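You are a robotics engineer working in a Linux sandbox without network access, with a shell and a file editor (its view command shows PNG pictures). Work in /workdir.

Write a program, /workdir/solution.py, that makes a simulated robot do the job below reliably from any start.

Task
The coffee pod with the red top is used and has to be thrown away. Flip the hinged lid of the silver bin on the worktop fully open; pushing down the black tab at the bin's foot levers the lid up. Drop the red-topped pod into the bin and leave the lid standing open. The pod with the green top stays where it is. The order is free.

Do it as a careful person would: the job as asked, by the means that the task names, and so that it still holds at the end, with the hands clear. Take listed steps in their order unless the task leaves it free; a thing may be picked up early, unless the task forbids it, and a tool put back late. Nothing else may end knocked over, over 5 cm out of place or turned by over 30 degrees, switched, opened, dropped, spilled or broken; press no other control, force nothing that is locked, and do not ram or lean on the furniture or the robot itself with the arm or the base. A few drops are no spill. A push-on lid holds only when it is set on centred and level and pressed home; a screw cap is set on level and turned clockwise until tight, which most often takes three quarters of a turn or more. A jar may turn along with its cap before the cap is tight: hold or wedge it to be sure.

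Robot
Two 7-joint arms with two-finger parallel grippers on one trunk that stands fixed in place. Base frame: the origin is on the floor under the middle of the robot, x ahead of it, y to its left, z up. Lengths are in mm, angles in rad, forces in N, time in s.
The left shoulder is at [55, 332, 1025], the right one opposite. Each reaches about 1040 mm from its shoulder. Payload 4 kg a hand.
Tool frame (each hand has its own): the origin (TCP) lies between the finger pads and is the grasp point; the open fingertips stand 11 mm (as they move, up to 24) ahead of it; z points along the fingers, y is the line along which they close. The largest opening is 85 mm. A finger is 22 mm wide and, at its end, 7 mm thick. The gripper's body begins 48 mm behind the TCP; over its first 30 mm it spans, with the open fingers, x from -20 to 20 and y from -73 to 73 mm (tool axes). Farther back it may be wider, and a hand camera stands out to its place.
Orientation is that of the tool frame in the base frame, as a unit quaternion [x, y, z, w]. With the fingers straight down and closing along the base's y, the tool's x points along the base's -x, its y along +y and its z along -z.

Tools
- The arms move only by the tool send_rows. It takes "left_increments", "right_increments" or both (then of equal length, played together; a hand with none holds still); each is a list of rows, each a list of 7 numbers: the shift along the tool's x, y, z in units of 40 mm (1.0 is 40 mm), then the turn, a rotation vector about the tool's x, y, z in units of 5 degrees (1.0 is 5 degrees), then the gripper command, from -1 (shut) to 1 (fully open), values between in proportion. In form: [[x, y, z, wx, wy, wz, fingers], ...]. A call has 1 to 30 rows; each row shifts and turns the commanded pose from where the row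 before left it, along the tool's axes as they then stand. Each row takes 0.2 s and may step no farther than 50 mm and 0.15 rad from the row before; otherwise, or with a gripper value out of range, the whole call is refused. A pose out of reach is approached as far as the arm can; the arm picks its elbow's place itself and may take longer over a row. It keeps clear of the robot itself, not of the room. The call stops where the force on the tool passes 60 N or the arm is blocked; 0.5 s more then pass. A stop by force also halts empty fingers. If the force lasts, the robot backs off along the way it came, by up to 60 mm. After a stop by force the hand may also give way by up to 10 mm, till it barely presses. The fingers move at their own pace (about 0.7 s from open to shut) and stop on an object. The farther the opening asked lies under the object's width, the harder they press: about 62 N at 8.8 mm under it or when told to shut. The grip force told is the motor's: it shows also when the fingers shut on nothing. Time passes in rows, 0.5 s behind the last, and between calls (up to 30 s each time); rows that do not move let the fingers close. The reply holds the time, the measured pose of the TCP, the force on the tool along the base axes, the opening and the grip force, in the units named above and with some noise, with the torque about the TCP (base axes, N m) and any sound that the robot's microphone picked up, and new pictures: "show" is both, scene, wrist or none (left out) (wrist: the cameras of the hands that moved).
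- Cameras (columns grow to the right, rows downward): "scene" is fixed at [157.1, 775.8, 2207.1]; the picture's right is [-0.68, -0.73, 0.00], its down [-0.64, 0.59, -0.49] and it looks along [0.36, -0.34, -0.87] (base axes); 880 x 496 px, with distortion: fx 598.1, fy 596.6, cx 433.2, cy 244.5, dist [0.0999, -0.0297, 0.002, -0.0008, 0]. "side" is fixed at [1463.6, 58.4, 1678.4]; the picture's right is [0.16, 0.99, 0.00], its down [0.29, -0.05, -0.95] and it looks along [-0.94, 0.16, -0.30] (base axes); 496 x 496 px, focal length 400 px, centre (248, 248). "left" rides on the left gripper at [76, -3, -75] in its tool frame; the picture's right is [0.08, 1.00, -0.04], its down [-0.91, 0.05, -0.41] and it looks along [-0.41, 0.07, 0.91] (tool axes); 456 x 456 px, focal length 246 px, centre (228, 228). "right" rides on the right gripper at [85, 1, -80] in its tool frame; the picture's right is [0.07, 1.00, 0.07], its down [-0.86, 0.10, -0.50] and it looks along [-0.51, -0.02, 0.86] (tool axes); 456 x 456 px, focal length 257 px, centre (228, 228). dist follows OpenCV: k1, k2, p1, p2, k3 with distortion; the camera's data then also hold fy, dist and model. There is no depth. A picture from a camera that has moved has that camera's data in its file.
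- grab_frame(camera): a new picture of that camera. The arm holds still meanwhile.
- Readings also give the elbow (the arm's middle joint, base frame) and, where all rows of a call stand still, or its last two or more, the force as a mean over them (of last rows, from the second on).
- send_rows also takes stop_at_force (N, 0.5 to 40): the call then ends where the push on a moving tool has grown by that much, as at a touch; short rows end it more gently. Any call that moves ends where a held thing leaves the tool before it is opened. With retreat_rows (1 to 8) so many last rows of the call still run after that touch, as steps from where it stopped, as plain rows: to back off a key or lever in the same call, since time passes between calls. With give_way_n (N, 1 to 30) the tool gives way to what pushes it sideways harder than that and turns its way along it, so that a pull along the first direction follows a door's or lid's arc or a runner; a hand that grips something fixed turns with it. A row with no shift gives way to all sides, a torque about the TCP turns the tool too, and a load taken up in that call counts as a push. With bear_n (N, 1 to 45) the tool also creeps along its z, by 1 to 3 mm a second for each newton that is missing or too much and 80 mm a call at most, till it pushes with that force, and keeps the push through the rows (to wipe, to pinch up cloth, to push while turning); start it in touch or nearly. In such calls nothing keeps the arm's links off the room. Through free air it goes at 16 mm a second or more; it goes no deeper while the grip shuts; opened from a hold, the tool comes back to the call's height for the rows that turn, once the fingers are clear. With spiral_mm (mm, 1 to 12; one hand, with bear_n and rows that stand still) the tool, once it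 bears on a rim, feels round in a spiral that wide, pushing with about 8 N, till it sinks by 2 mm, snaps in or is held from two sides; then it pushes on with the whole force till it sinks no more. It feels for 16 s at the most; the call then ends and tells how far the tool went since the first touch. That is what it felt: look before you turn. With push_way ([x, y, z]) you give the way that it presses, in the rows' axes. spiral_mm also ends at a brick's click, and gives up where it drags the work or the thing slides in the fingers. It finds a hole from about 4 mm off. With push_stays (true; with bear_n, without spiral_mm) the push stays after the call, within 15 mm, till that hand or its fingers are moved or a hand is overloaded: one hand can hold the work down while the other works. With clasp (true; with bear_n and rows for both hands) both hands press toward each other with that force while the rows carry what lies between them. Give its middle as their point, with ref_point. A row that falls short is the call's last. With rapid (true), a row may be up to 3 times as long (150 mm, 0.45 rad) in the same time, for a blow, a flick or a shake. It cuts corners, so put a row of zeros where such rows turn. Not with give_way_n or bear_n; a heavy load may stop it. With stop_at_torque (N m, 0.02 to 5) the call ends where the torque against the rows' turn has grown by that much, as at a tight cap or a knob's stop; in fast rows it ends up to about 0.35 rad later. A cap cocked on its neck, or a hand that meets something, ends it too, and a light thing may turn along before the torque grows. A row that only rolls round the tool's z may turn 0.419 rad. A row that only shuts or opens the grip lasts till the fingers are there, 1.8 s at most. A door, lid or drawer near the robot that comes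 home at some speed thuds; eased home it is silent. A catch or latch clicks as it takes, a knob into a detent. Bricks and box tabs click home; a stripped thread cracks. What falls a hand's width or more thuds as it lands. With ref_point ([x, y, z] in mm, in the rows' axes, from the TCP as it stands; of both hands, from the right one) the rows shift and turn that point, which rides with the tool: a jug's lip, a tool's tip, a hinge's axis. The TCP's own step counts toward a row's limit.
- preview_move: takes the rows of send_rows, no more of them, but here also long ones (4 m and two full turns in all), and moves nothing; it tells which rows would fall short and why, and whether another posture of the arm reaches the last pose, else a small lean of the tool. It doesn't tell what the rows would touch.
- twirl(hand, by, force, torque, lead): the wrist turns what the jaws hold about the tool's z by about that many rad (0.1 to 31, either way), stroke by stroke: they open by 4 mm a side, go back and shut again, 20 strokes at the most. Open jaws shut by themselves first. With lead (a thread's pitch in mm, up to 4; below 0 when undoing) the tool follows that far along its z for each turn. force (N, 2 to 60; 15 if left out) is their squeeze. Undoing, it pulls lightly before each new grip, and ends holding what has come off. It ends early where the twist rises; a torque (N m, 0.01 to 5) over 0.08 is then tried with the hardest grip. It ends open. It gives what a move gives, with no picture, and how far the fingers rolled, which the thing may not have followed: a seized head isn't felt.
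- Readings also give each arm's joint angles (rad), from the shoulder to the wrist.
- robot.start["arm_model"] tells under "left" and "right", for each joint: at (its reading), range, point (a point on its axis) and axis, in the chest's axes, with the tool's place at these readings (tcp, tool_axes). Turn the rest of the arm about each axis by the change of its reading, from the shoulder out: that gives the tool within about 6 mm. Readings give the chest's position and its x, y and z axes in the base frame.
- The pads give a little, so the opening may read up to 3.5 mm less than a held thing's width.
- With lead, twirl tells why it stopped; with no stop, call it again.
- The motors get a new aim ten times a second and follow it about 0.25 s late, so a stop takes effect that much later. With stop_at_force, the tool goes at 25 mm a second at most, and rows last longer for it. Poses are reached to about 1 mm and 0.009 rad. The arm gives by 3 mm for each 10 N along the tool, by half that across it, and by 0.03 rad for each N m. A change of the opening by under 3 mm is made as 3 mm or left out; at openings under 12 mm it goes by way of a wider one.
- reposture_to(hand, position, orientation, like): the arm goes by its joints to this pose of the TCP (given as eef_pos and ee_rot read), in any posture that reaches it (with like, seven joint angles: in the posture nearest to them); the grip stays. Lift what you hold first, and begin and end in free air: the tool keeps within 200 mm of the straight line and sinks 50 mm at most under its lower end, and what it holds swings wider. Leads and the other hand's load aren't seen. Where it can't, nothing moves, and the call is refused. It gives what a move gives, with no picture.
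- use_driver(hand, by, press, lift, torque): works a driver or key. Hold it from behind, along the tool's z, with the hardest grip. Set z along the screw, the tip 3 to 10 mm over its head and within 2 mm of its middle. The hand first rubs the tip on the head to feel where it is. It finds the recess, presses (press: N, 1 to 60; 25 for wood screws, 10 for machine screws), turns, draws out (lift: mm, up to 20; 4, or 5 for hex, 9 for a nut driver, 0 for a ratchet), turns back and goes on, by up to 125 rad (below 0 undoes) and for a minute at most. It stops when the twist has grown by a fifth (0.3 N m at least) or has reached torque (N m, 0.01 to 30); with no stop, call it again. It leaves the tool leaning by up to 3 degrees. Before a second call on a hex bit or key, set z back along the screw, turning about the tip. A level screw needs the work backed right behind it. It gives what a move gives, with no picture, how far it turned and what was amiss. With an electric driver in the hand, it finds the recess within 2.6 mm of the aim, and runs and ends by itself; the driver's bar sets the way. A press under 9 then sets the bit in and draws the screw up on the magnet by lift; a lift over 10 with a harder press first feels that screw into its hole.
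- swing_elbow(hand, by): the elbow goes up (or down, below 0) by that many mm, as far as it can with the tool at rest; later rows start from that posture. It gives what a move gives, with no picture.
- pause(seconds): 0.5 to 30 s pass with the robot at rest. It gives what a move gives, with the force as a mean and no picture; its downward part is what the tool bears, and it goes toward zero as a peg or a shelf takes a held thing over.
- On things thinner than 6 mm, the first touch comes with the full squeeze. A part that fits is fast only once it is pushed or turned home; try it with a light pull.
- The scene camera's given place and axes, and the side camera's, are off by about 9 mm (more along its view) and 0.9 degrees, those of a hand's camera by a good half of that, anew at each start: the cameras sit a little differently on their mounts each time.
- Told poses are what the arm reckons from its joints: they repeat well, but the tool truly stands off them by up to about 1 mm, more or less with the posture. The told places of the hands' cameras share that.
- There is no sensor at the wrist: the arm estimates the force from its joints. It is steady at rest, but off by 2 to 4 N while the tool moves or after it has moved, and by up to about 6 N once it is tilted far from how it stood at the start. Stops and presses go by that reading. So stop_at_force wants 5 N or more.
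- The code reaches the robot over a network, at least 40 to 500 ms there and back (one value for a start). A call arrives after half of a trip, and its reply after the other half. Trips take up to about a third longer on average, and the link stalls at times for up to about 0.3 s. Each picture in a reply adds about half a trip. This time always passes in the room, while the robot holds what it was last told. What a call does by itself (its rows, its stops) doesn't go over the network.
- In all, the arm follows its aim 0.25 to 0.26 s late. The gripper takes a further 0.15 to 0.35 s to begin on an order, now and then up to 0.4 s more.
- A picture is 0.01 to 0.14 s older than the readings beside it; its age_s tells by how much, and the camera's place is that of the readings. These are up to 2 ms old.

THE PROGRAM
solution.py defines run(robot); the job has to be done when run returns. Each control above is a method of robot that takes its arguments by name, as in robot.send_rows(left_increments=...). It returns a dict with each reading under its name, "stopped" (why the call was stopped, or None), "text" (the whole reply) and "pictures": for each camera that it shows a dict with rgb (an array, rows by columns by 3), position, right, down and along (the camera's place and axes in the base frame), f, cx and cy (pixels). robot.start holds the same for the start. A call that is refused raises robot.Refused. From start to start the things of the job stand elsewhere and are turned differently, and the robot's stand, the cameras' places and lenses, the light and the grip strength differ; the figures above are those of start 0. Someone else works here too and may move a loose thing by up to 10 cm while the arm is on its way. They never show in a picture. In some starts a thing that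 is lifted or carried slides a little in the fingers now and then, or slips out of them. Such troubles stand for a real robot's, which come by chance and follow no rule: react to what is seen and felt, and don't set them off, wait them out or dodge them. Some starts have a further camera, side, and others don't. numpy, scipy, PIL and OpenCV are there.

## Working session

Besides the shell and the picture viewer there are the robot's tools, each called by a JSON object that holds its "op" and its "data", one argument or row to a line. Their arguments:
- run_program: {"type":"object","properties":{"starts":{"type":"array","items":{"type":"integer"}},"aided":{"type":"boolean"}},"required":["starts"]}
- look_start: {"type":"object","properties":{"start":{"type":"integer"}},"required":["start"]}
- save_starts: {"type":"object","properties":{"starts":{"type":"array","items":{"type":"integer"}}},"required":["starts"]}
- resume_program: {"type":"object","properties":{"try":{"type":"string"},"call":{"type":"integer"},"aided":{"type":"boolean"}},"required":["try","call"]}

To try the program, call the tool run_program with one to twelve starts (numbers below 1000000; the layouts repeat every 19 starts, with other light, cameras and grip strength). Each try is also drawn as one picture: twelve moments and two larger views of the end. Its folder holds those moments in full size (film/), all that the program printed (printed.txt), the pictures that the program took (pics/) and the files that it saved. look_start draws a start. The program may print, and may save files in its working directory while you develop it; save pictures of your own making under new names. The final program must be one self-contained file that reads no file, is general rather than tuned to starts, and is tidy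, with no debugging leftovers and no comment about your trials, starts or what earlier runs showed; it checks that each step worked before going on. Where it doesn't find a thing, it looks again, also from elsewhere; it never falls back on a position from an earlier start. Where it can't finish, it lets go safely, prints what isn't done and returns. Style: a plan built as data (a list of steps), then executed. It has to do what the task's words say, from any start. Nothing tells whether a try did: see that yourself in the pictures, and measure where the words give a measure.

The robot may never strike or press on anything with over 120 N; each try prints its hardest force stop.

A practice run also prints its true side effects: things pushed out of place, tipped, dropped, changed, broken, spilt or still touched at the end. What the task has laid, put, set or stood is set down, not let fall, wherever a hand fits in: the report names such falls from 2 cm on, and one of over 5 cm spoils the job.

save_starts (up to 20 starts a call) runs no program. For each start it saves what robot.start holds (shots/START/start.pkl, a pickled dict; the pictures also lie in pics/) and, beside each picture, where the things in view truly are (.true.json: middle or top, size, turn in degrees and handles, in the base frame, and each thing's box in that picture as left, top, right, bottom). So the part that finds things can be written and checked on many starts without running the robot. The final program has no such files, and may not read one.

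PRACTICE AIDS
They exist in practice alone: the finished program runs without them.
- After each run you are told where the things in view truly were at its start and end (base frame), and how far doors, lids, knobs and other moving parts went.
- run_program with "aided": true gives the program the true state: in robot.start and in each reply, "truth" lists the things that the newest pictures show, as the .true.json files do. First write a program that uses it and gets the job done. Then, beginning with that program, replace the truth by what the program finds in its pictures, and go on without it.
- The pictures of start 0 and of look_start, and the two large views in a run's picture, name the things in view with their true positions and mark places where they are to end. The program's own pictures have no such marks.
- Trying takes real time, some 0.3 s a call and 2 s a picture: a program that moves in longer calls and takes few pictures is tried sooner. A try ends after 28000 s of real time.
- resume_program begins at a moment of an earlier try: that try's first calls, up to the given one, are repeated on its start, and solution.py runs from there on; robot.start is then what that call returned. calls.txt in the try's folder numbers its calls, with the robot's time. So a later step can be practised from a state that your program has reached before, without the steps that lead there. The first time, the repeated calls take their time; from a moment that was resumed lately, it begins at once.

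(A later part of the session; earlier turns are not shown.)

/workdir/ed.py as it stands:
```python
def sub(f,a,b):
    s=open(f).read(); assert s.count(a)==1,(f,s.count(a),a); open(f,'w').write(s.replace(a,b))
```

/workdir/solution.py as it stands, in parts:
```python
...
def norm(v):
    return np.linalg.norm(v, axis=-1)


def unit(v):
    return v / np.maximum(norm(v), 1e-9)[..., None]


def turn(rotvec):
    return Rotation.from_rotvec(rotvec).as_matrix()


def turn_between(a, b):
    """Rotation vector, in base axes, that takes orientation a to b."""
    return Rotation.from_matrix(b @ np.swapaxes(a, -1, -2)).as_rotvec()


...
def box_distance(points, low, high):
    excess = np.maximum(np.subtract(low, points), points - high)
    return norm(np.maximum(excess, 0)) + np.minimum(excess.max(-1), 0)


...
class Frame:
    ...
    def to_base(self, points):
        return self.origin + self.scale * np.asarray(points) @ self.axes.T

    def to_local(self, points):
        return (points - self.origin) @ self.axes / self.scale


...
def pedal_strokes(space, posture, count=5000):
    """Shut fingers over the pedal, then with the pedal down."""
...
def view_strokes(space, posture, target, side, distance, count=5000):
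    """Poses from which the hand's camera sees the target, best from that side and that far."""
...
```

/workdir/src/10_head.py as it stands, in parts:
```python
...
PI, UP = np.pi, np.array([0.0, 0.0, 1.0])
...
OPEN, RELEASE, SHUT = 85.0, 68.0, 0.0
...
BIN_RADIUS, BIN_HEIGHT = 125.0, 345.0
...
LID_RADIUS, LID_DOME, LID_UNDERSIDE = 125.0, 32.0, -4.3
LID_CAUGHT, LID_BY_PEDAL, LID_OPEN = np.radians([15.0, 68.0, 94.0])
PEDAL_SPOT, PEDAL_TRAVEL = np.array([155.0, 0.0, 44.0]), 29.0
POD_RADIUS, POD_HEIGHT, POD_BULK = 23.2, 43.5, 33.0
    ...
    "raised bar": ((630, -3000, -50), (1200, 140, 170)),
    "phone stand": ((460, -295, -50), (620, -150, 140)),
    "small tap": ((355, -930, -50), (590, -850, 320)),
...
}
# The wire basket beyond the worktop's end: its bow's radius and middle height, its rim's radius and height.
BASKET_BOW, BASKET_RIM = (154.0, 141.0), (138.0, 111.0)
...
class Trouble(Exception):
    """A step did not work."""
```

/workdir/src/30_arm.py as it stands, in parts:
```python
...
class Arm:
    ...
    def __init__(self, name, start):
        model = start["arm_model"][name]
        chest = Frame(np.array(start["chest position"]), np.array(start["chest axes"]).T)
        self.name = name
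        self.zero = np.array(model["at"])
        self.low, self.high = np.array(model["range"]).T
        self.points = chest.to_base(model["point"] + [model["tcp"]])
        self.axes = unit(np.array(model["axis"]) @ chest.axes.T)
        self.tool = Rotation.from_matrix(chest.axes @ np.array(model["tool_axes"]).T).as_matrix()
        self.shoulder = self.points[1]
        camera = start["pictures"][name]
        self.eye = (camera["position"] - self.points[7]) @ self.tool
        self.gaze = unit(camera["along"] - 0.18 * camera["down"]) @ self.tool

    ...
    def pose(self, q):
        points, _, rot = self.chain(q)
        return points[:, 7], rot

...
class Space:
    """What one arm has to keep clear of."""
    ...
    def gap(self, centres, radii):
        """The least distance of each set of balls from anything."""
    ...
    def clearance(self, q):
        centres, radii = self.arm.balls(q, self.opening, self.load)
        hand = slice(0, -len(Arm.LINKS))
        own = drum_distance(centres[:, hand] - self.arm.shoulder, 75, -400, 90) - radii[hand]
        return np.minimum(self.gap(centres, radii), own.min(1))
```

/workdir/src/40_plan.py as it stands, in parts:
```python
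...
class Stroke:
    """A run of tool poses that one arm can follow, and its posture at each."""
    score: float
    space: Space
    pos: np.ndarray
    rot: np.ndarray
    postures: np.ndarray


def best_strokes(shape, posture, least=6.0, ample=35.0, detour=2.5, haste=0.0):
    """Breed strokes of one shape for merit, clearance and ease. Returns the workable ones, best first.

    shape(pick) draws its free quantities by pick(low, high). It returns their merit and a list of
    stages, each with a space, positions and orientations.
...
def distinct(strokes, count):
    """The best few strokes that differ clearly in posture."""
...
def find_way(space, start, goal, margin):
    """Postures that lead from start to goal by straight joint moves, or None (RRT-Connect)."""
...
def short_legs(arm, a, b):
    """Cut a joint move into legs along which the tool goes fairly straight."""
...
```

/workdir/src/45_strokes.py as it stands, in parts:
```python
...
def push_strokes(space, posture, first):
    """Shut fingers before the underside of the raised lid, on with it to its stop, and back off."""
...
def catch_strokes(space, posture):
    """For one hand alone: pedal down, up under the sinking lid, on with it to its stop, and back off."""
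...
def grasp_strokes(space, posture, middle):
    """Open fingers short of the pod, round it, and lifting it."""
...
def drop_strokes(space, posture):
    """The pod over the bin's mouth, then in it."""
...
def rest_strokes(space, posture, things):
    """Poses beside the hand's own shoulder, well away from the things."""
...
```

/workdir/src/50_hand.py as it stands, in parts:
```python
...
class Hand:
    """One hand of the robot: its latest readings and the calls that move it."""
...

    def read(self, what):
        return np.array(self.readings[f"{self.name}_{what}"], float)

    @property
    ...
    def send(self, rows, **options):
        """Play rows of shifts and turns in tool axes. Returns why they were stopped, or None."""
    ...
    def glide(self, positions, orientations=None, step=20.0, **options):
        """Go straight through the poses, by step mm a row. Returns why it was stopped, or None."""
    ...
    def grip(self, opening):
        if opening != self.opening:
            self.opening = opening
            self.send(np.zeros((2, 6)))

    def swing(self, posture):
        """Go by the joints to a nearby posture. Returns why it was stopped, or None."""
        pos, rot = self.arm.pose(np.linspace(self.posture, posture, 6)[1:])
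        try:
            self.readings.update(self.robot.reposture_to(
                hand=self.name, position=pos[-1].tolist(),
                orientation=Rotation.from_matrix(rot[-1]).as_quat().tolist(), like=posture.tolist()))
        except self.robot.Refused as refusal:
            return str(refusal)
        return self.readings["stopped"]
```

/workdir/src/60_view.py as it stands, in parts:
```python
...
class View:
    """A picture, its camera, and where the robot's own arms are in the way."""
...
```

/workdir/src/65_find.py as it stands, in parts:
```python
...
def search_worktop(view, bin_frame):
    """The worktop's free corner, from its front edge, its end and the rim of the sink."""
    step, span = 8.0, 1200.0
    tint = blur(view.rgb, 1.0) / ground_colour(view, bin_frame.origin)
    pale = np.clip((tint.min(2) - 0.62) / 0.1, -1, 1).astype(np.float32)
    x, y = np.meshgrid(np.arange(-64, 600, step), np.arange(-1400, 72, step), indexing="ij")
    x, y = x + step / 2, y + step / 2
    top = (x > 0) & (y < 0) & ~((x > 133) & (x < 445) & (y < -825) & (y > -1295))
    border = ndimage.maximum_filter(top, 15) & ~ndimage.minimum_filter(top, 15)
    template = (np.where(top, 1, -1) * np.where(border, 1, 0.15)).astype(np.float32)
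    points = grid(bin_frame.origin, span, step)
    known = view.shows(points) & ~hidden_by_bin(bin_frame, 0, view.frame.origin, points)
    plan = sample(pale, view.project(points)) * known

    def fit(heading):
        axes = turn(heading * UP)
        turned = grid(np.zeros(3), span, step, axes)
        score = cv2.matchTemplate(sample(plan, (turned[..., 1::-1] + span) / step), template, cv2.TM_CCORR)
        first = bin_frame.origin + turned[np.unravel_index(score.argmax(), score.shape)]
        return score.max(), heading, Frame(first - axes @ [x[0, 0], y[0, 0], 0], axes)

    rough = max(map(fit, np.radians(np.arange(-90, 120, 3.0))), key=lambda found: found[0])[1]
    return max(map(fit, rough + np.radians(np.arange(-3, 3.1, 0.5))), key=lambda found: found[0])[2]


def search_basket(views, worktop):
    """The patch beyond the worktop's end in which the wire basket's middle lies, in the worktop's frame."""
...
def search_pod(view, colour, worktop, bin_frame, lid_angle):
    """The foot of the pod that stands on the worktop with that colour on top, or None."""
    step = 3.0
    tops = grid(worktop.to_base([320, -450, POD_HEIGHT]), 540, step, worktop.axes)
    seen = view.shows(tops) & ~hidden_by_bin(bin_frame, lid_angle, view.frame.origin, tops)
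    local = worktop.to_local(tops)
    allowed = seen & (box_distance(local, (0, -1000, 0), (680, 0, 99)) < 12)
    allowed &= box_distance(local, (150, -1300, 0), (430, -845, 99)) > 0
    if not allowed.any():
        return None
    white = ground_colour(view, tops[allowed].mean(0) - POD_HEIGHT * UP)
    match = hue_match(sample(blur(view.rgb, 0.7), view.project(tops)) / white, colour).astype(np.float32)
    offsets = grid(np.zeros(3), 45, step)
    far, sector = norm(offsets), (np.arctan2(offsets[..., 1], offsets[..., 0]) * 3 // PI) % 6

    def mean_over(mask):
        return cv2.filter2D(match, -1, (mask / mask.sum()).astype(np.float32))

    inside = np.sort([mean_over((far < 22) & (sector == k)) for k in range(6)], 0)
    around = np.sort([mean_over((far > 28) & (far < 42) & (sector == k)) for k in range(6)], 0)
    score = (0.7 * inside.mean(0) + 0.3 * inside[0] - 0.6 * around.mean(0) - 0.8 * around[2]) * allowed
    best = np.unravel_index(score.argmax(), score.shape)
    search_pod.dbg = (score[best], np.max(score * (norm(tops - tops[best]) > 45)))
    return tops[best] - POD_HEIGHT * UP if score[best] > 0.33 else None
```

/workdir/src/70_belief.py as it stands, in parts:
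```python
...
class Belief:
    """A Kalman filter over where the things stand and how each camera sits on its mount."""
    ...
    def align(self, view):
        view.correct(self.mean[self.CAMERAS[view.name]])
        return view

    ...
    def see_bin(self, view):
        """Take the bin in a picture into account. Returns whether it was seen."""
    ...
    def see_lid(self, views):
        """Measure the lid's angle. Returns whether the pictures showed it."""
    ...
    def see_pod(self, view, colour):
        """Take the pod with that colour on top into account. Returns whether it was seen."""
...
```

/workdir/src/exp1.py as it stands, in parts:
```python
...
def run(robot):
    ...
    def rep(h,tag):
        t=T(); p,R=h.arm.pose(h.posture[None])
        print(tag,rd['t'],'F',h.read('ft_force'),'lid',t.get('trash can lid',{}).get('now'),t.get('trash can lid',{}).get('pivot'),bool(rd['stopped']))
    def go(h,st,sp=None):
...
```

View /workdir/v/a.png

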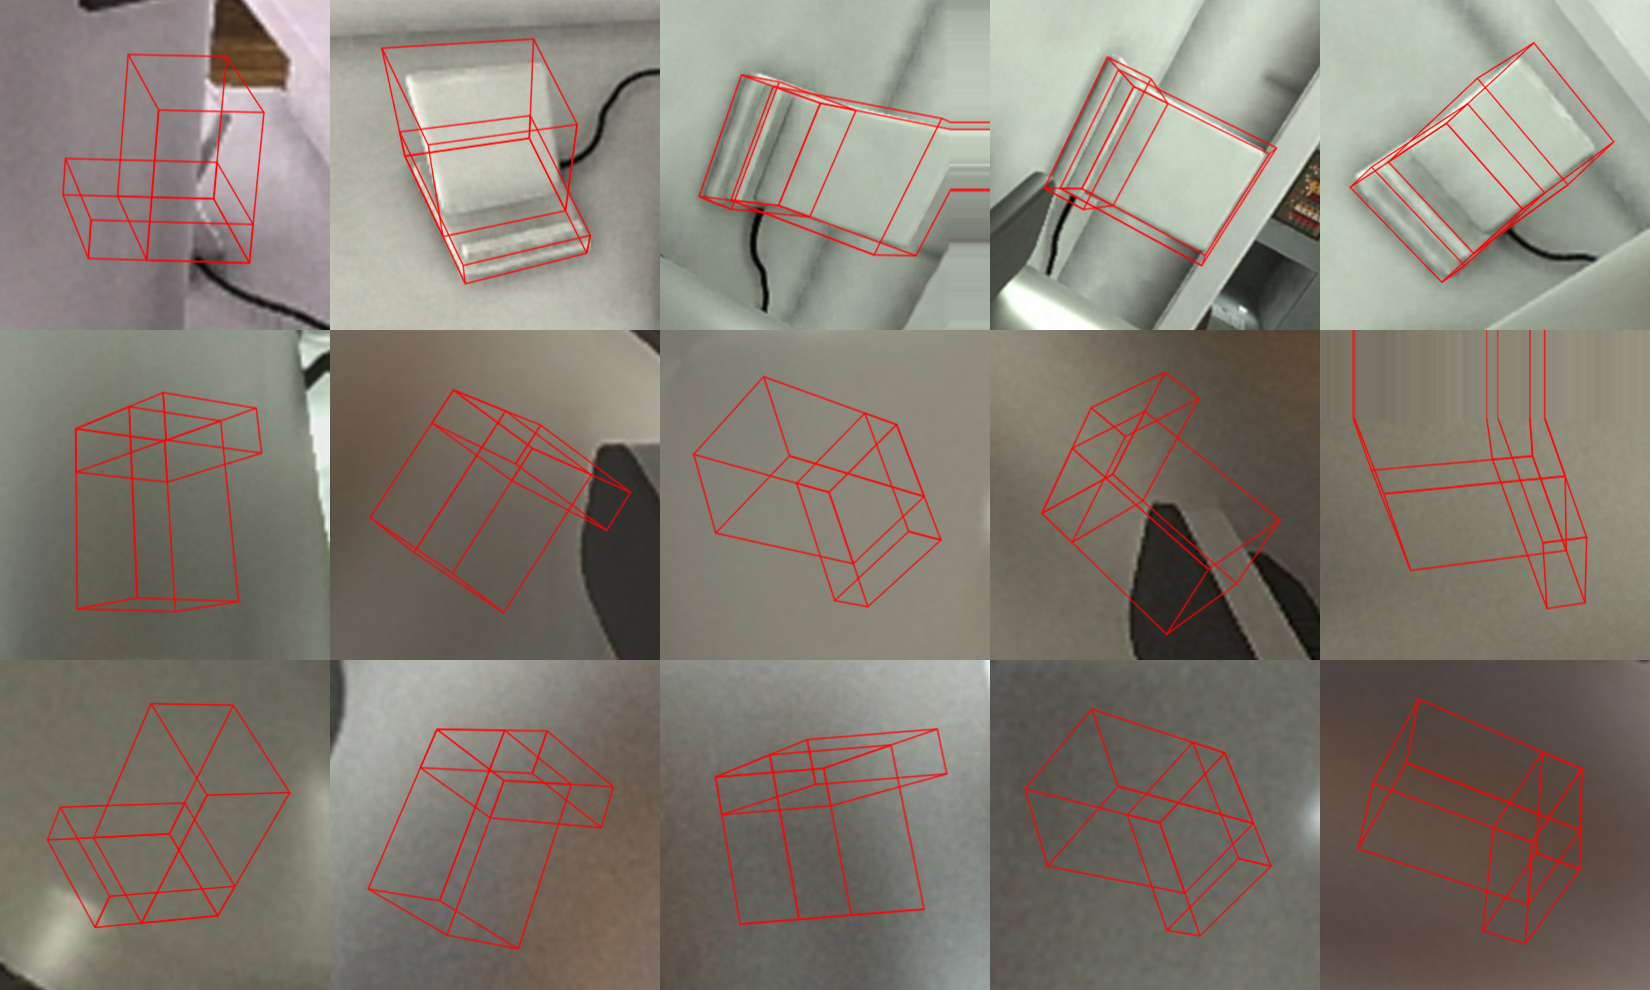

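```bash
cd /workdir && python - <<'EOF'
from ed import sub
sub('src/10_head.py','''    "phone stand": ((460, -295, -50), (620, -150, 140)),''','''    "phone stand, foot": ((460, -285, -50), (610, -160, 48)),
    "phone stand, back": ((495, -285, -50), (610, -160, 130)),''')
sub('src/10_head.py','LID_CAUGHT, LID_BY_PEDAL, LID_OPEN = np.radians([15.0, 68.0, 94.0])','LID_CAUGHT, LID_BY_PEDAL, LID_STANDS, LID_OPEN = np.radians([15.0, 68.0, 76.0, 94.0])')
f='src/30_arm.py'
sub(f,'''        return np.minimum(self.gap(centres, radii), own.min(1))
''','''        room = np.minimum(self.gap(centres, radii), own.min(1))
        if self.load:       # what is carried stays over the worktop, in case it slips
            x, y, _ = self.worktop.to_local(centres[:, hand][:, -1]).T
            room = np.minimum(room, 20 + 0.3 * np.min([x, -y, y - SINK[1][1]], 0))
        return room
''')
sub('src/10_head.py','# The wire basket','SINK = ((133, -1295, -200), (445, -825, 200))\n# The wire basket')
f='src/65_find.py'
sub(f,'top = (x > 0) & (y < 0) & ~((x > 133) & (x < 445) & (y < -825) & (y > -1295))','top = (x > 0) & (y < 0) & (box_distance(np.dstack([x, y, 0 * x]), *SINK) > 0)')
sub(f,'box_distance(local, (150, -1300, 0), (430, -845, 99)) > 0','box_distance(local, *SINK) > -18')
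s=open('src/50_hand.py').read()
s=s[:s.index('    def swing')]+'''    def whip(self, positions, orientations):
        """Go through the poses as fast as the arm can, one row each."""
        pos, rot = np.r_[[self.pos], positions], np.r_[[self.rot], orientations]
        moves = np.stack([np.diff(pos, axis=0), turn_between(rot[:-1], rot[1:])], 1)
        return self.send((moves @ rot[:-1]).reshape(-1, 6), rapid=True)

    def swing(self, posture):
        """Go by the joints to a nearby posture. Returns why it was stopped, or None."""
        pos, rot = self.arm.pose(np.linspace(self.posture, posture, 6)[1:])
        try:
            self.readings.update(self.robot.reposture_to(
                hand=self.name, position=pos[-1].tolist(),
                orientation=Rotation.from_matrix(rot[-1]).as_quat().tolist(), like=posture.tolist()))
        except self.robot.Refused as refusal:
            print("DBG refused", refusal, self.posture.round(2), posture.round(2))
            return self.glide(pos, rot, step=30)
        return self.readings["stopped"]

    def back_off(self):
        """Leave what the fingers are at by the way they came."""
        way, self.way_out = self.way_out, None
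        if way:
            self.glide(*way, step=8)

    def holds(self):
        """Whether something the size of a pod is squeezed between the fingers."""
        return self.read("grasp_force") > 8 and self.read("width") > POD_RADIUS


'''
s=s.replace('''OPEN)

    def read''','''OPEN)
        self.way_out = None

    def read''')
open('src/50_hand.py','w').write(s)
sub('src/40_plan.py','''    postures: np.ndarray

''','''    postures: np.ndarray

    def following(self, old, new):
        """The same stroke for a thing that is now known to stand in the new frame, not the old."""
        return replace(self, pos=new.to_base(old.to_local(self.pos)), rot=new.axes @ old.axes.T @ self.rot)

''')
EOF
cat > src/80_job.py <<'EOF'
# ------------------------------------------------------------------------------------ the steps

class Job:
    """The steps of the job. Each checks its own outcome and raises Trouble where it fell short."""

    def __init__(self, robot):
        self.robot, self.readings = robot, dict(robot.start)
        self.hands = [Hand(name, robot, self.readings) for name in ("left", "right")]
        self.fixed_cameras = [name for name in ("scene", "side") if name in robot.start["pictures"]]
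        self.belief = Belief()
        self.views = []
        self.on_pedal = self.on_lid = self.on_pod = None        # each a hand and its stroke
        self.lid_open = self.pod_binned = False

    # Looking

    def look(self, *hands, fixed=True):
        """New pictures from the fixed cameras and from these hands."""
        balls = [hand.arm.balls(hand.posture[None], hand.opening) for hand in self.hands]
        arms = np.concatenate([centres[0] for centres, _ in balls]), np.concatenate([radii for _, radii in balls])
        names = self.fixed_cameras * fixed + [hand.name for hand in hands]
        views = [View(name, self.robot.grab_frame(camera=name)["pictures"][name], arms) for name in names]
        self.views += map(self.belief.admit, views)
        return views

    def study(self, views, pods=("red", "green")):
        """Bring the belief up to date. Returns what the pictures showed."""
        seen = set()
        for view in views:
            if self.belief.see_bin(view):
                seen.add("bin")
            if self.belief.worktop:
                seen.update(colour for colour in pods if self.belief.see_pod(view, colour))
        return seen

    def look_closely(self, target, side, distance, hands=None):
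        """Bring a hand's camera before the target, if one gets there, and take pictures."""
        choice = self.choose(hands or self.hands,
                             lambda hand: view_strokes(self.space(hand), hand.posture, target, side, distance))
        if not choice:
            return self.look(*self.hands)
        self.travel(*choice)
        return self.look(choice[0])

    def measure_lid(self, hand):
        """The lid's angle. Where the first pictures don't settle it, a free hand looks from the side."""
        views = self.look(*self.hands)
        self.study(views)
        if not self.belief.see_lid(views):
            bin_frame = self.belief.bin
            side = bin_frame.axes[:, 1] * np.sign(bin_frame.to_local(hand.arm.shoulder)[1])
            views += self.look_closely(bin_frame.to_base([-60, 0, 450]), side + 0.3 * UP, 400, [hand])
            if not self.belief.see_lid(views):
                raise Trouble("the pictures don't show how far the lid is open")
        return self.belief.lid

    # Getting about

    def other(self, hand):
        return self.hands[hand is self.hands[0]]

    def space(self, hand, other_postures=(), pods=("red", "green")):
        """What the hand has to keep clear of now, with the other arm in each of those postures."""
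        belief, other = self.belief, self.other(hand)
        centres = [other.arm.shoulder[None]]
        radii = [[110.0]]
        for colour in belief.found.intersection(pods):
            centres.append(belief.pod(colour).to_base([POD_HEIGHT / 2 * UP]))
            radii.append([POD_BULK + belief.doubt(belief.PODS[colour])])
        for posture in other_postures:
            balls = other.arm.balls(posture[None], other.opening)
            centres.append(balls[0][0])
            radii.append(balls[1] + 15)
        return Space(hand.arm, belief.worktop, belief.basket, belief.bin, (belief.lid,),
                     (np.concatenate(centres), np.concatenate(radii)), hand.opening,
                     doubt=max(belief.doubt(belief.BIN) - 5, 0))

    @staticmethod
    def choose(hands, strokes_for):
        """The hand with the best stroke, and that stroke; or None."""
        options = [(hand, stroke) for hand in hands for stroke in strokes_for(hand)[:1]]
        return max(options, key=lambda option: option[1].score, default=None)

    def travel(self, hand, stroke, may_ask=True):
        """Take the hand through free air to where the stroke begins."""
        other, loaded = self.other(hand), hand.holds()
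        may_ask &= not other.way_out
        if may_ask and self.space(other, stroke.postures).clearance(other.posture[None])[0] < 15:
            self.rest(other)
        for margin in (40, 30, 20, 12):
            space = self.space(hand, [other.posture], pods=("green",) if loaded else ("red", "green"))
            way = find_way(replace(space, load=POD_BULK * loaded), hand.posture, stroke.postures[0], margin)
            if not way and may_ask:
                self.rest(other)
                may_ask = False
            if way and self.follow(hand, way, loaded):
                return
        raise Trouble(f"the {hand.name} arm finds no free way")

    @staticmethod
    def follow(hand, way, loaded):
        """Returns whether the arm kept to the way up to its end."""
        for a, b in zip(way, way[1:]):
            for posture in short_legs(hand.arm, a, b):
                stopped = hand.swing(posture)
                if loaded and not hand.holds():
                    raise Trouble("the pod slipped out of the fingers")
                if stopped:
                    raise Trouble(f"the {hand.name} arm was stopped on its way: {stopped}")
                if np.abs(hand.posture - posture).max() > 0.3:
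                    print("DBG strayed", (hand.posture - posture).round(2))
                    return False
        return True

    def rest(self, hand):
        """Draw the hand back beside its shoulder."""
        things = [self.belief.bin.origin] + [self.belief.pod(c).origin for c in self.belief.PODS if c in self.belief.found]
        space = self.space(hand, [self.other(hand).posture])
        for stroke in rest_strokes(space, hand.posture, np.array(things))[:1]:
            self.travel(hand, stroke, may_ask=False)

    def adjusted(self, stroke, old, new):
        """The stroke, fitted to a closer look at its thing."""
        fitted = stroke.following(old, new)
        if norm(fitted.pos - stroke.pos).max() > 12:
            raise Trouble("it doesn't stand where it was seen before")
        return fitted

    def let_go(self):
        """Take the fingers off whatever they touch."""
        for hand in sorted(self.hands, key=lambda hand: -hand.pos[2]):
            if hand.way_out and not hand.holds() and hand.opening != SHUT:
                hand.grip(max(hand.opening, RELEASE))
            hand.back_off()
        if self.belief.lid < LID_STANDS:
            self.belief.lid = 0.0

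    # The bin

    def find_bin(self):
        if self.views:
            for hand in self.hands:
                hand.glide([hand.pos + [-50, 40 * np.sign(hand.pos[1]), 50]], [turn([0, -0.25, 0]) @ hand.rot])
        views, belief = self.look(*self.hands), self.belief
        if "bin" not in self.study(views):
            raise Trouble("no picture shows the bin")
        belief.worktop = search_worktop(belief.align(views[0]), belief.bin)
        for view in views:
            for colour in belief.PODS:
                belief.see_pod(view, colour)
        belief.see_lid(views)
        belief.basket = search_basket(map(belief.align, views), belief.worktop)

    def inspect_bin(self):
        """Look at the pedal's side of the bin from close by, which also tells how the cameras sit."""
        belief = self.belief
        for bearing in (0.0, 0.9, -0.9, 2.0, -2.0):
            front = belief.bin.axes[:, 0]
            if "heading" not in belief.found:
                front = unit((belief.bin.origin - self.views[0].frame.origin) * [1, 1, 0])
            side = turn(bearing * UP) @ front
            self.study(self.look_closely(belief.bin.origin + 145 * side + 130 * UP, side + 0.9 * UP, 330))
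            wanted = {"heading"} if abs(bearing) > 1 else {"heading", "green"}
            if wanted <= belief.found and belief.doubt(belief.BIN + belief.LEVEL) < 6:
                belief.worktop = search_worktop(belief.align(self.views[0]), belief.bin)
                return
        raise Trouble("the pictures don't show the pedal clearly")

    def find_basket(self):
        """Narrow down where the wire basket stands, if it is near enough to hamper an arm."""
        belief = self.belief
        low, high = belief.basket = search_basket(map(belief.align, self.views), belief.worktop)
        middle = belief.worktop.to_base((low + high) / 2 + BASKET_BOW[1] * UP)
        hand = min(self.hands, key=lambda hand: norm(hand.arm.shoulder - middle))
        if norm(high - low) > 80 and norm(hand.arm.shoulder - middle) < 700:
            self.look_closely(middle, 1.2 * UP - belief.worktop.axes @ [0.4, 1, 0], 450, [hand])
            belief.basket = search_basket(map(belief.align, self.views), belief.worktop)

    def share_out_work(self):
        """Pick a hand for the pedal and the other for the lid; else one hand for both."""
        pairs = []
        for hand in self.hands:
            other = self.other(hand)
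            pushes = distinct(push_strokes(self.space(other), other.posture, LID_BY_PEDAL), 25)
            presses = distinct(pedal_strokes(self.space(hand), hand.posture), 8) if pushes else []
            for rank, press in enumerate(presses):
                space = replace(self.space(other, press.postures), opening=SHUT, lid_angles=())
                clear = [push for push in pushes if space.clearance(push.postures).min() > 15]
                if not clear and rank < 2:
                    clear = push_strokes(space, other.posture, LID_BY_PEDAL)
                pairs += [(1.5 * press.score + push.score, (hand, press), (other, push)) for push in clear[:1]]
        if pairs:
            _, self.on_pedal, self.on_lid = max(pairs, key=lambda pair: pair[0])
        else:
            self.on_lid = None
            self.on_pedal = self.choose(self.hands, lambda hand: catch_strokes(self.space(hand), hand.posture))
        if not self.on_pedal:
            raise Trouble("no hand reaches the pedal")

    def press_pedal(self):
        hand, stroke = self.on_pedal
        other = self.other(hand)
        sweep = replace(self.space(other), lid_angles=tuple(np.linspace(0, LID_OPEN, 7)))
        if sweep.clearance(other.posture[None])[0] < 30:
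            self.rest(other)
        hand.grip(SHUT)
        self.travel(hand, stroke)
        if "bin" not in self.study(self.look(hand)):
            raise Trouble("no picture shows the bin")
        stroke = self.adjusted(stroke, stroke.space.bin, self.belief.bin)
        self.on_pedal, bottom = (hand, stroke), stroke.pos[1]
        hand.way_out = stroke.pos[:1], stroke.rot[:1]
        hand.glide([bottom + (PEDAL_TRAVEL + 12) * UP], stroke.rot[:1], step=10)
        hand.glide([bottom + 2 * UP], step=3, stop_at_force=40)
        for _ in range(5):
            height = hand.pos[2]
            hand.glide([hand.pos - 2.5 * UP], step=1.3)
            if height - hand.pos[2] < 1.5:
                break
        print("DBG pedal", (hand.pos - bottom).round(1), hand.read("ft_force"))
        if abs(hand.pos[2] - bottom[2]) > 7:
            raise Trouble("the pedal did not go down to its stop")
        self.belief.lid = LID_BY_PEDAL
        if self.belief.see_lid(self.look()) and self.belief.lid < LID_BY_PEDAL - 0.2:
            raise Trouble("the pedal did not lift the lid")

    def catch_lid(self):
        """Leave the pedal, get under the lid while it sinks, and lift it on to its stop."""
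        hand, stroke = self.on_pedal
        hand.way_out = None
        if hand.whip(stroke.pos[2:6], stroke.rot[2:6]):
            hand.way_out = [hand.pos + 60 * self.belief.bin.axes[:, 0]], None
            raise Trouble("the hand was stopped on its way to the lid")
        self.belief.lid = LID_CAUGHT
        if self.belief.see_lid(self.look()) and self.belief.lid == 0:
            hand.way_out = stroke.pos[7:8], stroke.rot[7:8]
            raise Trouble("the lid shut before the hand was under it")
        self.ease_lid(hand, stroke.pos[7:], stroke.rot[7:])

    def push_lid(self):
        """With a free hand, push the raised lid on to its stop."""
        def strokes_for(hand):
            other = self.other(hand)
            near = self.on_lid[1].postures[0] if other.way_out else hand.posture
            return push_strokes(self.space(hand, [other.posture] if other.way_out else []), near, self.belief.lid)

        choice = self.choose([hand for hand in self.hands if not hand.way_out], strokes_for)
        if not choice:
            raise Trouble("no free hand reaches the lid")
        hand, stroke = self.on_lid = choice
        hand.grip(SHUT)
        self.travel(hand, stroke)
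        self.study(self.look(), pods=())
        stroke = self.adjusted(stroke, stroke.space.bin, self.belief.bin)
        self.ease_lid(hand, stroke.pos[1:], stroke.rot[1:])

    def ease_lid(self, hand, pos, rot):
        """Follow the lid's arc, the last bit slowly, and back off from the stop."""
        stopped = hand.glide(pos[:-2], rot[:-2], step=10)
        if not stopped:
            hand.glide(pos[-2:-1], rot[-2:-1], step=4, stop_at_force=9)
        print("DBG lid", stopped, self.readings["stopped"], (hand.pos - pos[-2]).round(1), hand.read("ft_force"))
        hand.way_out = [hand.pos + pos[-1] - pos[-2]], None
        if stopped:
            raise Trouble(f"the hand was stopped at the lid: {stopped}")
        self.belief.lid = LID_OPEN

    def check_lid(self):
        angle = self.measure_lid(min(self.hands, key=lambda hand: norm(hand.arm.shoulder - self.belief.bin.origin)))
        self.lid_open = angle > LID_OPEN - 0.05
        if not self.lid_open:
            raise Trouble(f"the lid stands at {np.degrees(angle):.0f} degrees")

    # The pod

    def find_pod(self):
        """Look for the red pod, if need be from over several parts of the worktop."""
        belief = self.belief
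        if "red" in self.study(self.look()):
            return
        places = [belief.pod("red").origin] if "red" in belief.found else []
        places += [belief.worktop.to_base([x, y, 0]) for y in (-720, -200) for x in (120, 460)]
        for place in places:
            outward = unit((place - belief.bin.origin) * [1, 1, 0])
            if "red" in self.study(self.look_closely(place + POD_HEIGHT * UP, UP + 0.5 * outward, 350)):
                return
        raise Trouble("no picture shows the red pod")

    def pick_up_pod(self):
        def strokes_for(hand):
            space = self.space(hand, pods=("green",))
            grasps = grasp_strokes(space, hand.posture, pod.to_base(GRIP_HEIGHT * UP))[:1]
            drops = drop_strokes(space, grasps[0].postures[-1])[:1] if grasps else []
            return [replace(grasps[0], score=grasps[0].score + drop.score) for drop in drops]

        pod = self.belief.pod("red")
        self.on_pod = self.choose(self.hands, strokes_for)
        if not self.on_pod:
            raise Trouble("no hand reaches both the red pod and the bin")
        hand, stroke = self.on_pod
        hand.grip(OPEN)
        self.travel(hand, stroke)
        if "red" not in self.study(self.look(hand)):
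            raise Trouble("the red pod is no longer there")
        stroke = self.adjusted(stroke, pod, self.belief.pod("red"))
        hand.way_out = stroke.pos[:1], stroke.rot[:1]
        if hand.glide(stroke.pos[:2], stroke.rot[:2], step=5, stop_at_force=10):
            raise Trouble("the fingers met something beside the pod")
        for squeeze in (4, 8, 12):
            if not hand.holds():
                hand.grip(2 * POD_RADIUS * pod.scale - squeeze)
                print("DBG grip", hand.opening, hand.read("width"), hand.read("grasp_force"))
        if not hand.holds():
            raise Trouble("the fingers closed on nothing")
        hand.way_out = stroke.pos[2:], stroke.rot[2:]
        hand.glide(*hand.way_out, step=10)
        if not hand.holds():
            raise Trouble("the pod slipped out of the fingers")
        hand.way_out = None

    def drop_pod(self):
        hand = self.on_pod[0]
        strokes = drop_strokes(self.space(hand, pods=("green",)), hand.posture)
        if not strokes:
            raise Trouble("the hand doesn't reach the bin's mouth")
        self.travel(hand, strokes[0])
        views = self.look()
        self.study(views, pods=())
        if self.belief.see_lid(views) and self.belief.lid < LID_STANDS:
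            raise Trouble("the lid has shut")
        stroke = self.adjusted(strokes[0], strokes[0].space.bin, self.belief.bin)
        hand.way_out = stroke.pos[:1], stroke.rot[:1]
        if hand.glide(stroke.pos[1:], stroke.rot[1:], step=12) and hand.holds():
            raise Trouble("the hand was stopped at the bin's mouth")
        print("DBG drop", hand.read("width"), hand.read("grasp_force"))
        hand.grip(RELEASE)
        print("DBG", self.readings["text"][:300], list(self.readings))
        hand.back_off()

    def check_pod(self):
        bin_frame = self.belief.bin
        views = self.look_closely(bin_frame.to_base((BIN_HEIGHT + 5) * UP), UP, 130, [self.on_pod[0]])
        self.pod_binned = "red" not in self.study(views)
        if not self.pod_binned:
            raise Trouble("the red pod is on the worktop")

    def clear_hands(self):
        for hand in sorted(self.hands, key=lambda hand: -hand.pos[2]):
            if norm((hand.pos - self.belief.bin.origin)[:2]) < 330:
                self.rest(hand)


EOF
cat > src/90_run.py <<'EOF'
# ------------------------------------------------------------------------------------- the plan

@dataclass(frozen=True)
class Step:
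    action: object
    again_from: object              # the action to go back to when this one fails
    needed: object = lambda job: True
    tries: int = 4


def lid_is_down(job):
    return job.belief.lid < LID_STANDS


def hands_are_empty(job):
    return not job.pod_binned and not any(hand.holds() for hand in job.hands)


PLAN = [
    Step(Job.find_bin, Job.find_bin),
    Step(Job.inspect_bin, Job.inspect_bin, tries=3),
    Step(Job.find_basket, Job.share_out_work),
    Step(Job.share_out_work, Job.inspect_bin, lid_is_down, tries=3),
    Step(Job.press_pedal, Job.inspect_bin, lid_is_down),
    Step(Job.catch_lid, Job.share_out_work, lambda job: lid_is_down(job) and not job.on_lid),
    Step(Job.push_lid, Job.inspect_bin, lambda job: job.belief.lid < LID_OPEN - 0.05),
    Step(Job.let_go, Job.let_go),
    Step(Job.check_lid, Job.share_out_work),
    Step(Job.find_pod, Job.find_pod, hands_are_empty, tries=2),
    Step(Job.pick_up_pod, Job.find_pod, hands_are_empty, tries=8),
    Step(Job.drop_pod, Job.find_pod, lambda job: not job.pod_binned, tries=5),
    Step(Job.check_pod, Job.find_pod, lambda job: not job.pod_binned),
    Step(Job.clear_hands, Job.clear_hands),
    Step(Job.check_lid, Job.share_out_work),
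]


def run(robot):
    job, actions = Job(robot), [step.action for step in PLAN]
    failures, at = [0] * len(PLAN), 0
    while at < len(PLAN) and failures[at] < PLAN[at].tries:
        step = PLAN[at]
        try:
            if step.needed(job):
                step.action(job)
            at += 1
        except (Trouble, robot.Refused) as trouble:
            print(f"{step.action.__name__}: {trouble}")
            job.let_go()
            failures[at] += 1
            if failures[at] < step.tries:
                at = actions.index(step.again_from)
    if not job.lid_open:
        print("Not done: the lid does not stand fully open.")
    if not job.pod_binned:
        print("Not done: the red pod is not in the bin.")
EOF
cat > src/dev.py <<'EOF'


# ---- development only
import pickle,time,functools
np.set_printoptions(suppress=True,linewidth=200,legacy='1.25')
LOG=[]
def _wrap(cls,name,after):
    f=getattr(cls,name)
    @functools.wraps(f)
    def g(self,*a,**k):
        t0=time.process_time(); r='raised'
        try:
            r=f(self,*a,**k); return r
        finally: after(self,a,r,time.process_time()-t0)
    setattr(cls,name,g); return g
def _st(job,a,r,dt,n):
    b=job.belief
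    print(f"== {n} t={job.readings['t']} cpu={dt:.1f} bin",b.bin.origin.round(1),np.degrees(b.mean[3]).round(1),b.mean[4].round(3),'sd',b.doubt([0,1,2]).round(1),'lid',np.degrees(b.lid).round(1),'red',b.mean[6:8].round(1),sorted(b.found),b.basket and np.r_[b.basket[0][:2],b.basket[1][:2]],[x and (x[0].name,round(x[1].score)) for x in(job.on_pedal,job.on_lid,job.on_pod)],r or '')
_new={s.action:None for s in PLAN}
for _f in _new: _new[_f]=_wrap(Job,_f.__name__,functools.partial(_st,n=_f.__name__))
PLAN=[replace(s,action=_new[s.action],again_from=_new[s.again_from]) for s in PLAN]
_wrap(Belief,'see_lid',lambda b,a,r,dt:print('   lid',r,b.dbg))
_wrap(Job,'study',lambda j,a,r,dt:print('   study',[v.name for v in a[0]],r))
_wrap(Job,'travel',lambda j,a,r,dt:print('   travel',a[0].name,a[0].pos.round(),round(a[1].score),f"t={j.readings['t']} cpu={dt:.1f}",r or ''))
_wrap(Job,'look',lambda j,a,r,dt:LOG.append(dict(rd={k:v for k,v in j.readings.items() if k not in('pictures','text','arm_model')},mean=j.belief.mean.copy(),cov=j.belief.cov.copy(),lid=j.belief.lid,pics=[(v.name,v._pic) for v in r],worktop=j.belief.worktop and (j.belief.worktop.origin,j.belief.worktop.axes))))
_wrap(View,'__init__',lambda v,a,r,dt:setattr(v,'_pic',a[1]))
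_run=run
def run(robot):
    try: _run(robot)
    finally: pickle.dump((robot.start,LOG),open('log.pkl','wb'))
EOF
cat > build.sh <<'EOF'
cd /workdir; cat src/[1-9]*.py src/dev.py > solution.py; python -c "import solution"
EOF
sh build.sh; python -m pyflakes solution.py
```

```text
python3.13: No module named pyflakes
```

{"op": "run_program", "data": {
  "starts": [17,11]
}}

```text
start 17: the program crashed; ended at 159 s after 82 calls; force stops 0; side effects: none; picture: runs/010_start17/film.png
truly, at the start (base frame, mm): trash can lid middle [641.0, 330.0, 1276.0], turned to -0.0 degrees (shut 0.0, open 94.0); dark roast pod middle [785.0, 25.0, 934.0], turned 174.0 degrees; trash can pedal middle [492.0, 327.0, 952.0], turned to -0.0 degrees (shut 0.0, open 6.0); house blend pod middle [521.0, 512.0, 934.0], turned -87.0 degrees; trash can middle [642.0, 330.0, 1085.0], turned -89.0 degrees
truly, at the end (base frame, mm): trash can lid middle [790.0, 334.0, 1387.0], turned to 94.0 degrees (shut 0.0, open 94.0); dark roast pod middle [785.0, 25.0, 934.0], turned 174.0 degrees; trash can pedal middle [492.0, 327.0, 952.0], turned to -0.0 degrees (shut 0.0, open 6.0); trash can middle [642.0, 330.0, 1085.0], turned -89.0 degrees; house blend pod middle [521.0, 512.0, 934.0], turned -87.0 degrees
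truly, parts that move: trash can lid turns from 0 (shut) to 94 (open) degrees: -0 at the start, -0 to 94 on the way, 94 at the end; trash can pedal turns from 0 (shut) to 6 (open) degrees: -0 at the start, -0 to 6.5 on the way, -0 at the end; peninsula top drawer slides from 0 (shut) to 410 (open) mm: 0 at the start, 0 to 0 on the way, 0 at the end
red [783.8  24. ] ['bin', 'green', 'heading', 'red'] [336. 181. 348. 245.] [('right', 52), ('left', 89), None] 
   travel left [ 628.  363. 1437.] 92 t=141.6 cpu=0.2 
   study ['scene', 'side'] {'bin'}
DBG lid None None [ 0.4  1.1 -0.4] [-1.7 -3.3 -0.9]
== push_lid t=149.4 cpu=1.7 bin [641.7 329.7 912.7] 180.9 0.998 sd 1.4 lid 94.0 red [783.8  24. ] ['bin', 'green', 'heading', 'red'] [336. 181. 348. 245.] [('right', 52), ('left', 92), None] 
== let_go t=154.6 cpu=0.0 bin [641.7 329.7 912.7] 180.9 0.998 sd 1.4 lid 94.0 red [783.8  24. ] ['bin', 'green', 'heading', 'red'] [336. 181. 348. 245.] [('right', 52), ('left', 92), None] 
   study ['scene', 'side', 'left', 'right'] {'red', 'green', 'bin'}
   lid True [94.0, 77.0, 18.0]
== check_lid t=154.6 cpu=2.1 bin [641.5 329.6 912.8] 180.9 0.998 sd 1.4 lid 94.0 red [783.6  24. ] ['bin', 'green', 'heading', 'red'] [336. 181. 348. 245.] [('right', 52), ('left', 92), None] 
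   study ['scene', 'side'] {'red', 'green', 'bin'}
== find_pod t=154.6 cpu=1.1 bin [641.5 329.6 912.8] 180.9 0.998 sd 1.4 lid 94.0 red [783.6  24. ] ['bin', 'green', 'heading', 'red'] [336. 181. 348. 245.] [('right', 52), ('left', 92), None] 
== pick_up_pod t=154.6 cpu=0.0 bin [641.5 329.6 912.8] 180.9 0.998 sd 1.4 lid 94.0 red [783.6  24. ] ['bin', 'green', 'heading', 'red'] [336. 181. 348. 245.] [('right', 52), ('left', 92), None] raised
Traceback (most recent call last):
  File "solution.py", line 1535, in run
    try: _run(robot)
         ~~~~^^^^^^^
  File "solution.py", line 1495, in run
    step.action(job)
    ~~~~~~~~~~~^^^^^
  File "solution.py", line 1519, in g
    r=f(self,*a,**k); return r
  File "solution.py", line 1395, in pick_up_pod
    self.on_pod = self.choose(self.hands, strokes_for)
                  ~~~~~~~~~~~^^^^^^^^^^^^^^^^^^^^^^^^^
  File "solution.py", line 1179, in choose
    options = [(hand, stroke) for hand in hands for stroke in strokes_for(hand)[:1]]
                                                              ~~~~~~~~~~~^^^^^^
  File "solution.py", line 1390, in strokes_for
    grasps = grasp_strokes(space, hand.posture, pod.to_base(GRIP_HEIGHT * UP))[:1]
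                                                            ^^^^^^^^^^^
NameError: name 'GRIP_HEIGHT' is not defined. Did you mean: 'BIN_HEIGHT'?

start 11: the program crashed; ended at 70 s after 35 calls; force stops 0; side effects: none; picture: runs/010_start11/film.png
truly, at the start (base frame, mm): trash can lid middle [801.0, -586.0, 1276.0], turned to -0.0 degrees (shut 0.0, open 94.0); dark roast pod middle [518.0, -616.0, 934.0], turned 44.0 degrees; house blend pod middle [525.0, -175.0, 934.0], turned -85.0 degrees
truly, at the end (base frame, mm): trash can lid middle [737.0, -720.0, 1387.0], turned to 94.0 degrees (shut 0.0, open 94.0); dark roast pod middle [518.0, -616.0, 934.0], turned 44.0 degrees
truly, parts that move: trash can lid turns from 0 (shut) to 94 (open) degrees: -0 at the start, -0 to 94 on the way, 94 at the end; trash can pedal turns from 0 (shut) to 6 (open) degrees: -0 at the start, -0 to 6.5 on the way, -0 at the end; peninsula top drawer slides from 0 (shut) to 410 (open) mm: 0 at the start, 0 to 0 on the way, 0 at the end
 52.0]
== press_pedal t=48.5 cpu=1.7 bin [ 800.3 -586.3  912.7] 64.8 0.996 sd 5.7 lid 67.5 red [ 517.6 -616.8] ['bin', 'green', 'heading', 'red'] [292. 149. 304. 157.] [('right', 25), None, None] 
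   lid True [13.5, 122.0, 71.0]
DBG lid None None [-0.4  0.6 -0.2] [0.9 2.8 0.3]
== catch_lid t=63.2 cpu=0.3 bin [ 800.3 -586.3  912.7] 64.8 0.996 sd 5.7 lid 94.0 red [ 517.6 -616.8] ['bin', 'green', 'heading', 'red'] [292. 149. 304. 157.] [('right', 25), None, None] 
== let_go t=65.7 cpu=0.0 bin [ 800.3 -586.3  912.7] 64.8 0.996 sd 5.7 lid 94.0 red [ 517.6 -616.8] ['bin', 'green', 'heading', 'red'] [292. 149. 304. 157.] [('right', 25), None, None] 
   study ['scene', 'side', 'left', 'right'] {'red', 'bin', 'green'}
   lid True [94.0, 81.0, 21.0]
== check_lid t=65.7 cpu=1.9 bin [ 800.2 -586.2  912.9] 64.7 0.996 sd 5.6 lid 94.0 red [ 517.5 -616.7] ['bin', 'green', 'heading', 'red'] [292. 149. 304. 157.] [('right', 25), None, None] 
   study ['scene', 'side'] {'red', 'bin', 'green'}
== find_pod t=65.7 cpu=1.1 bin [ 800.1 -586.2  913.1] 64.7 0.996 sd 5.6 lid 94.0 red [ 517.5 -616.6] ['bin', 'green', 'heading', 'red'] [292. 149. 304. 157.] [('right', 25), None, None] 
== pick_up_pod t=65.7 cpu=0.0 bin [ 800.1 -586.2  913.1] 64.7 0.996 sd 5.6 lid 94.0 red [ 517.5 -616.6] ['bin', 'green', 'heading', 'red'] [292. 149. 304. 157.] [('right', 25), None, None] raised
Traceback (most recent call last):
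  File "solution.py", line 1535, in run
    try: _run(robot)
         ~~~~^^^^^^^
  File "solution.py", line 1495, in run
    step.action(job)
    ~~~~~~~~~~~^^^^^
  File "solution.py", line 1519, in g
    r=f(self,*a,**k); return r
  File "solution.py", line 1395, in pick_up_pod
    self.on_pod = self.choose(self.hands, strokes_for)
                  ~~~~~~~~~~~^^^^^^^^^^^^^^^^^^^^^^^^^
  File "solution.py", line 1179, in choose
    options = [(hand, stroke) for hand in hands for stroke in strokes_for(hand)[:1]]
                                                              ~~~~~~~~~~~^^^^^^
  File "solution.py", line 1390, in strokes_for
    grasps = grasp_strokes(space, hand.posture, pod.to_base(GRIP_HEIGHT * UP))[:1]
                                                            ^^^^^^^^^^^
NameError: name 'GRIP_HEIGHT' is not defined. Did you mean: 'BIN_HEIGHT'?
```

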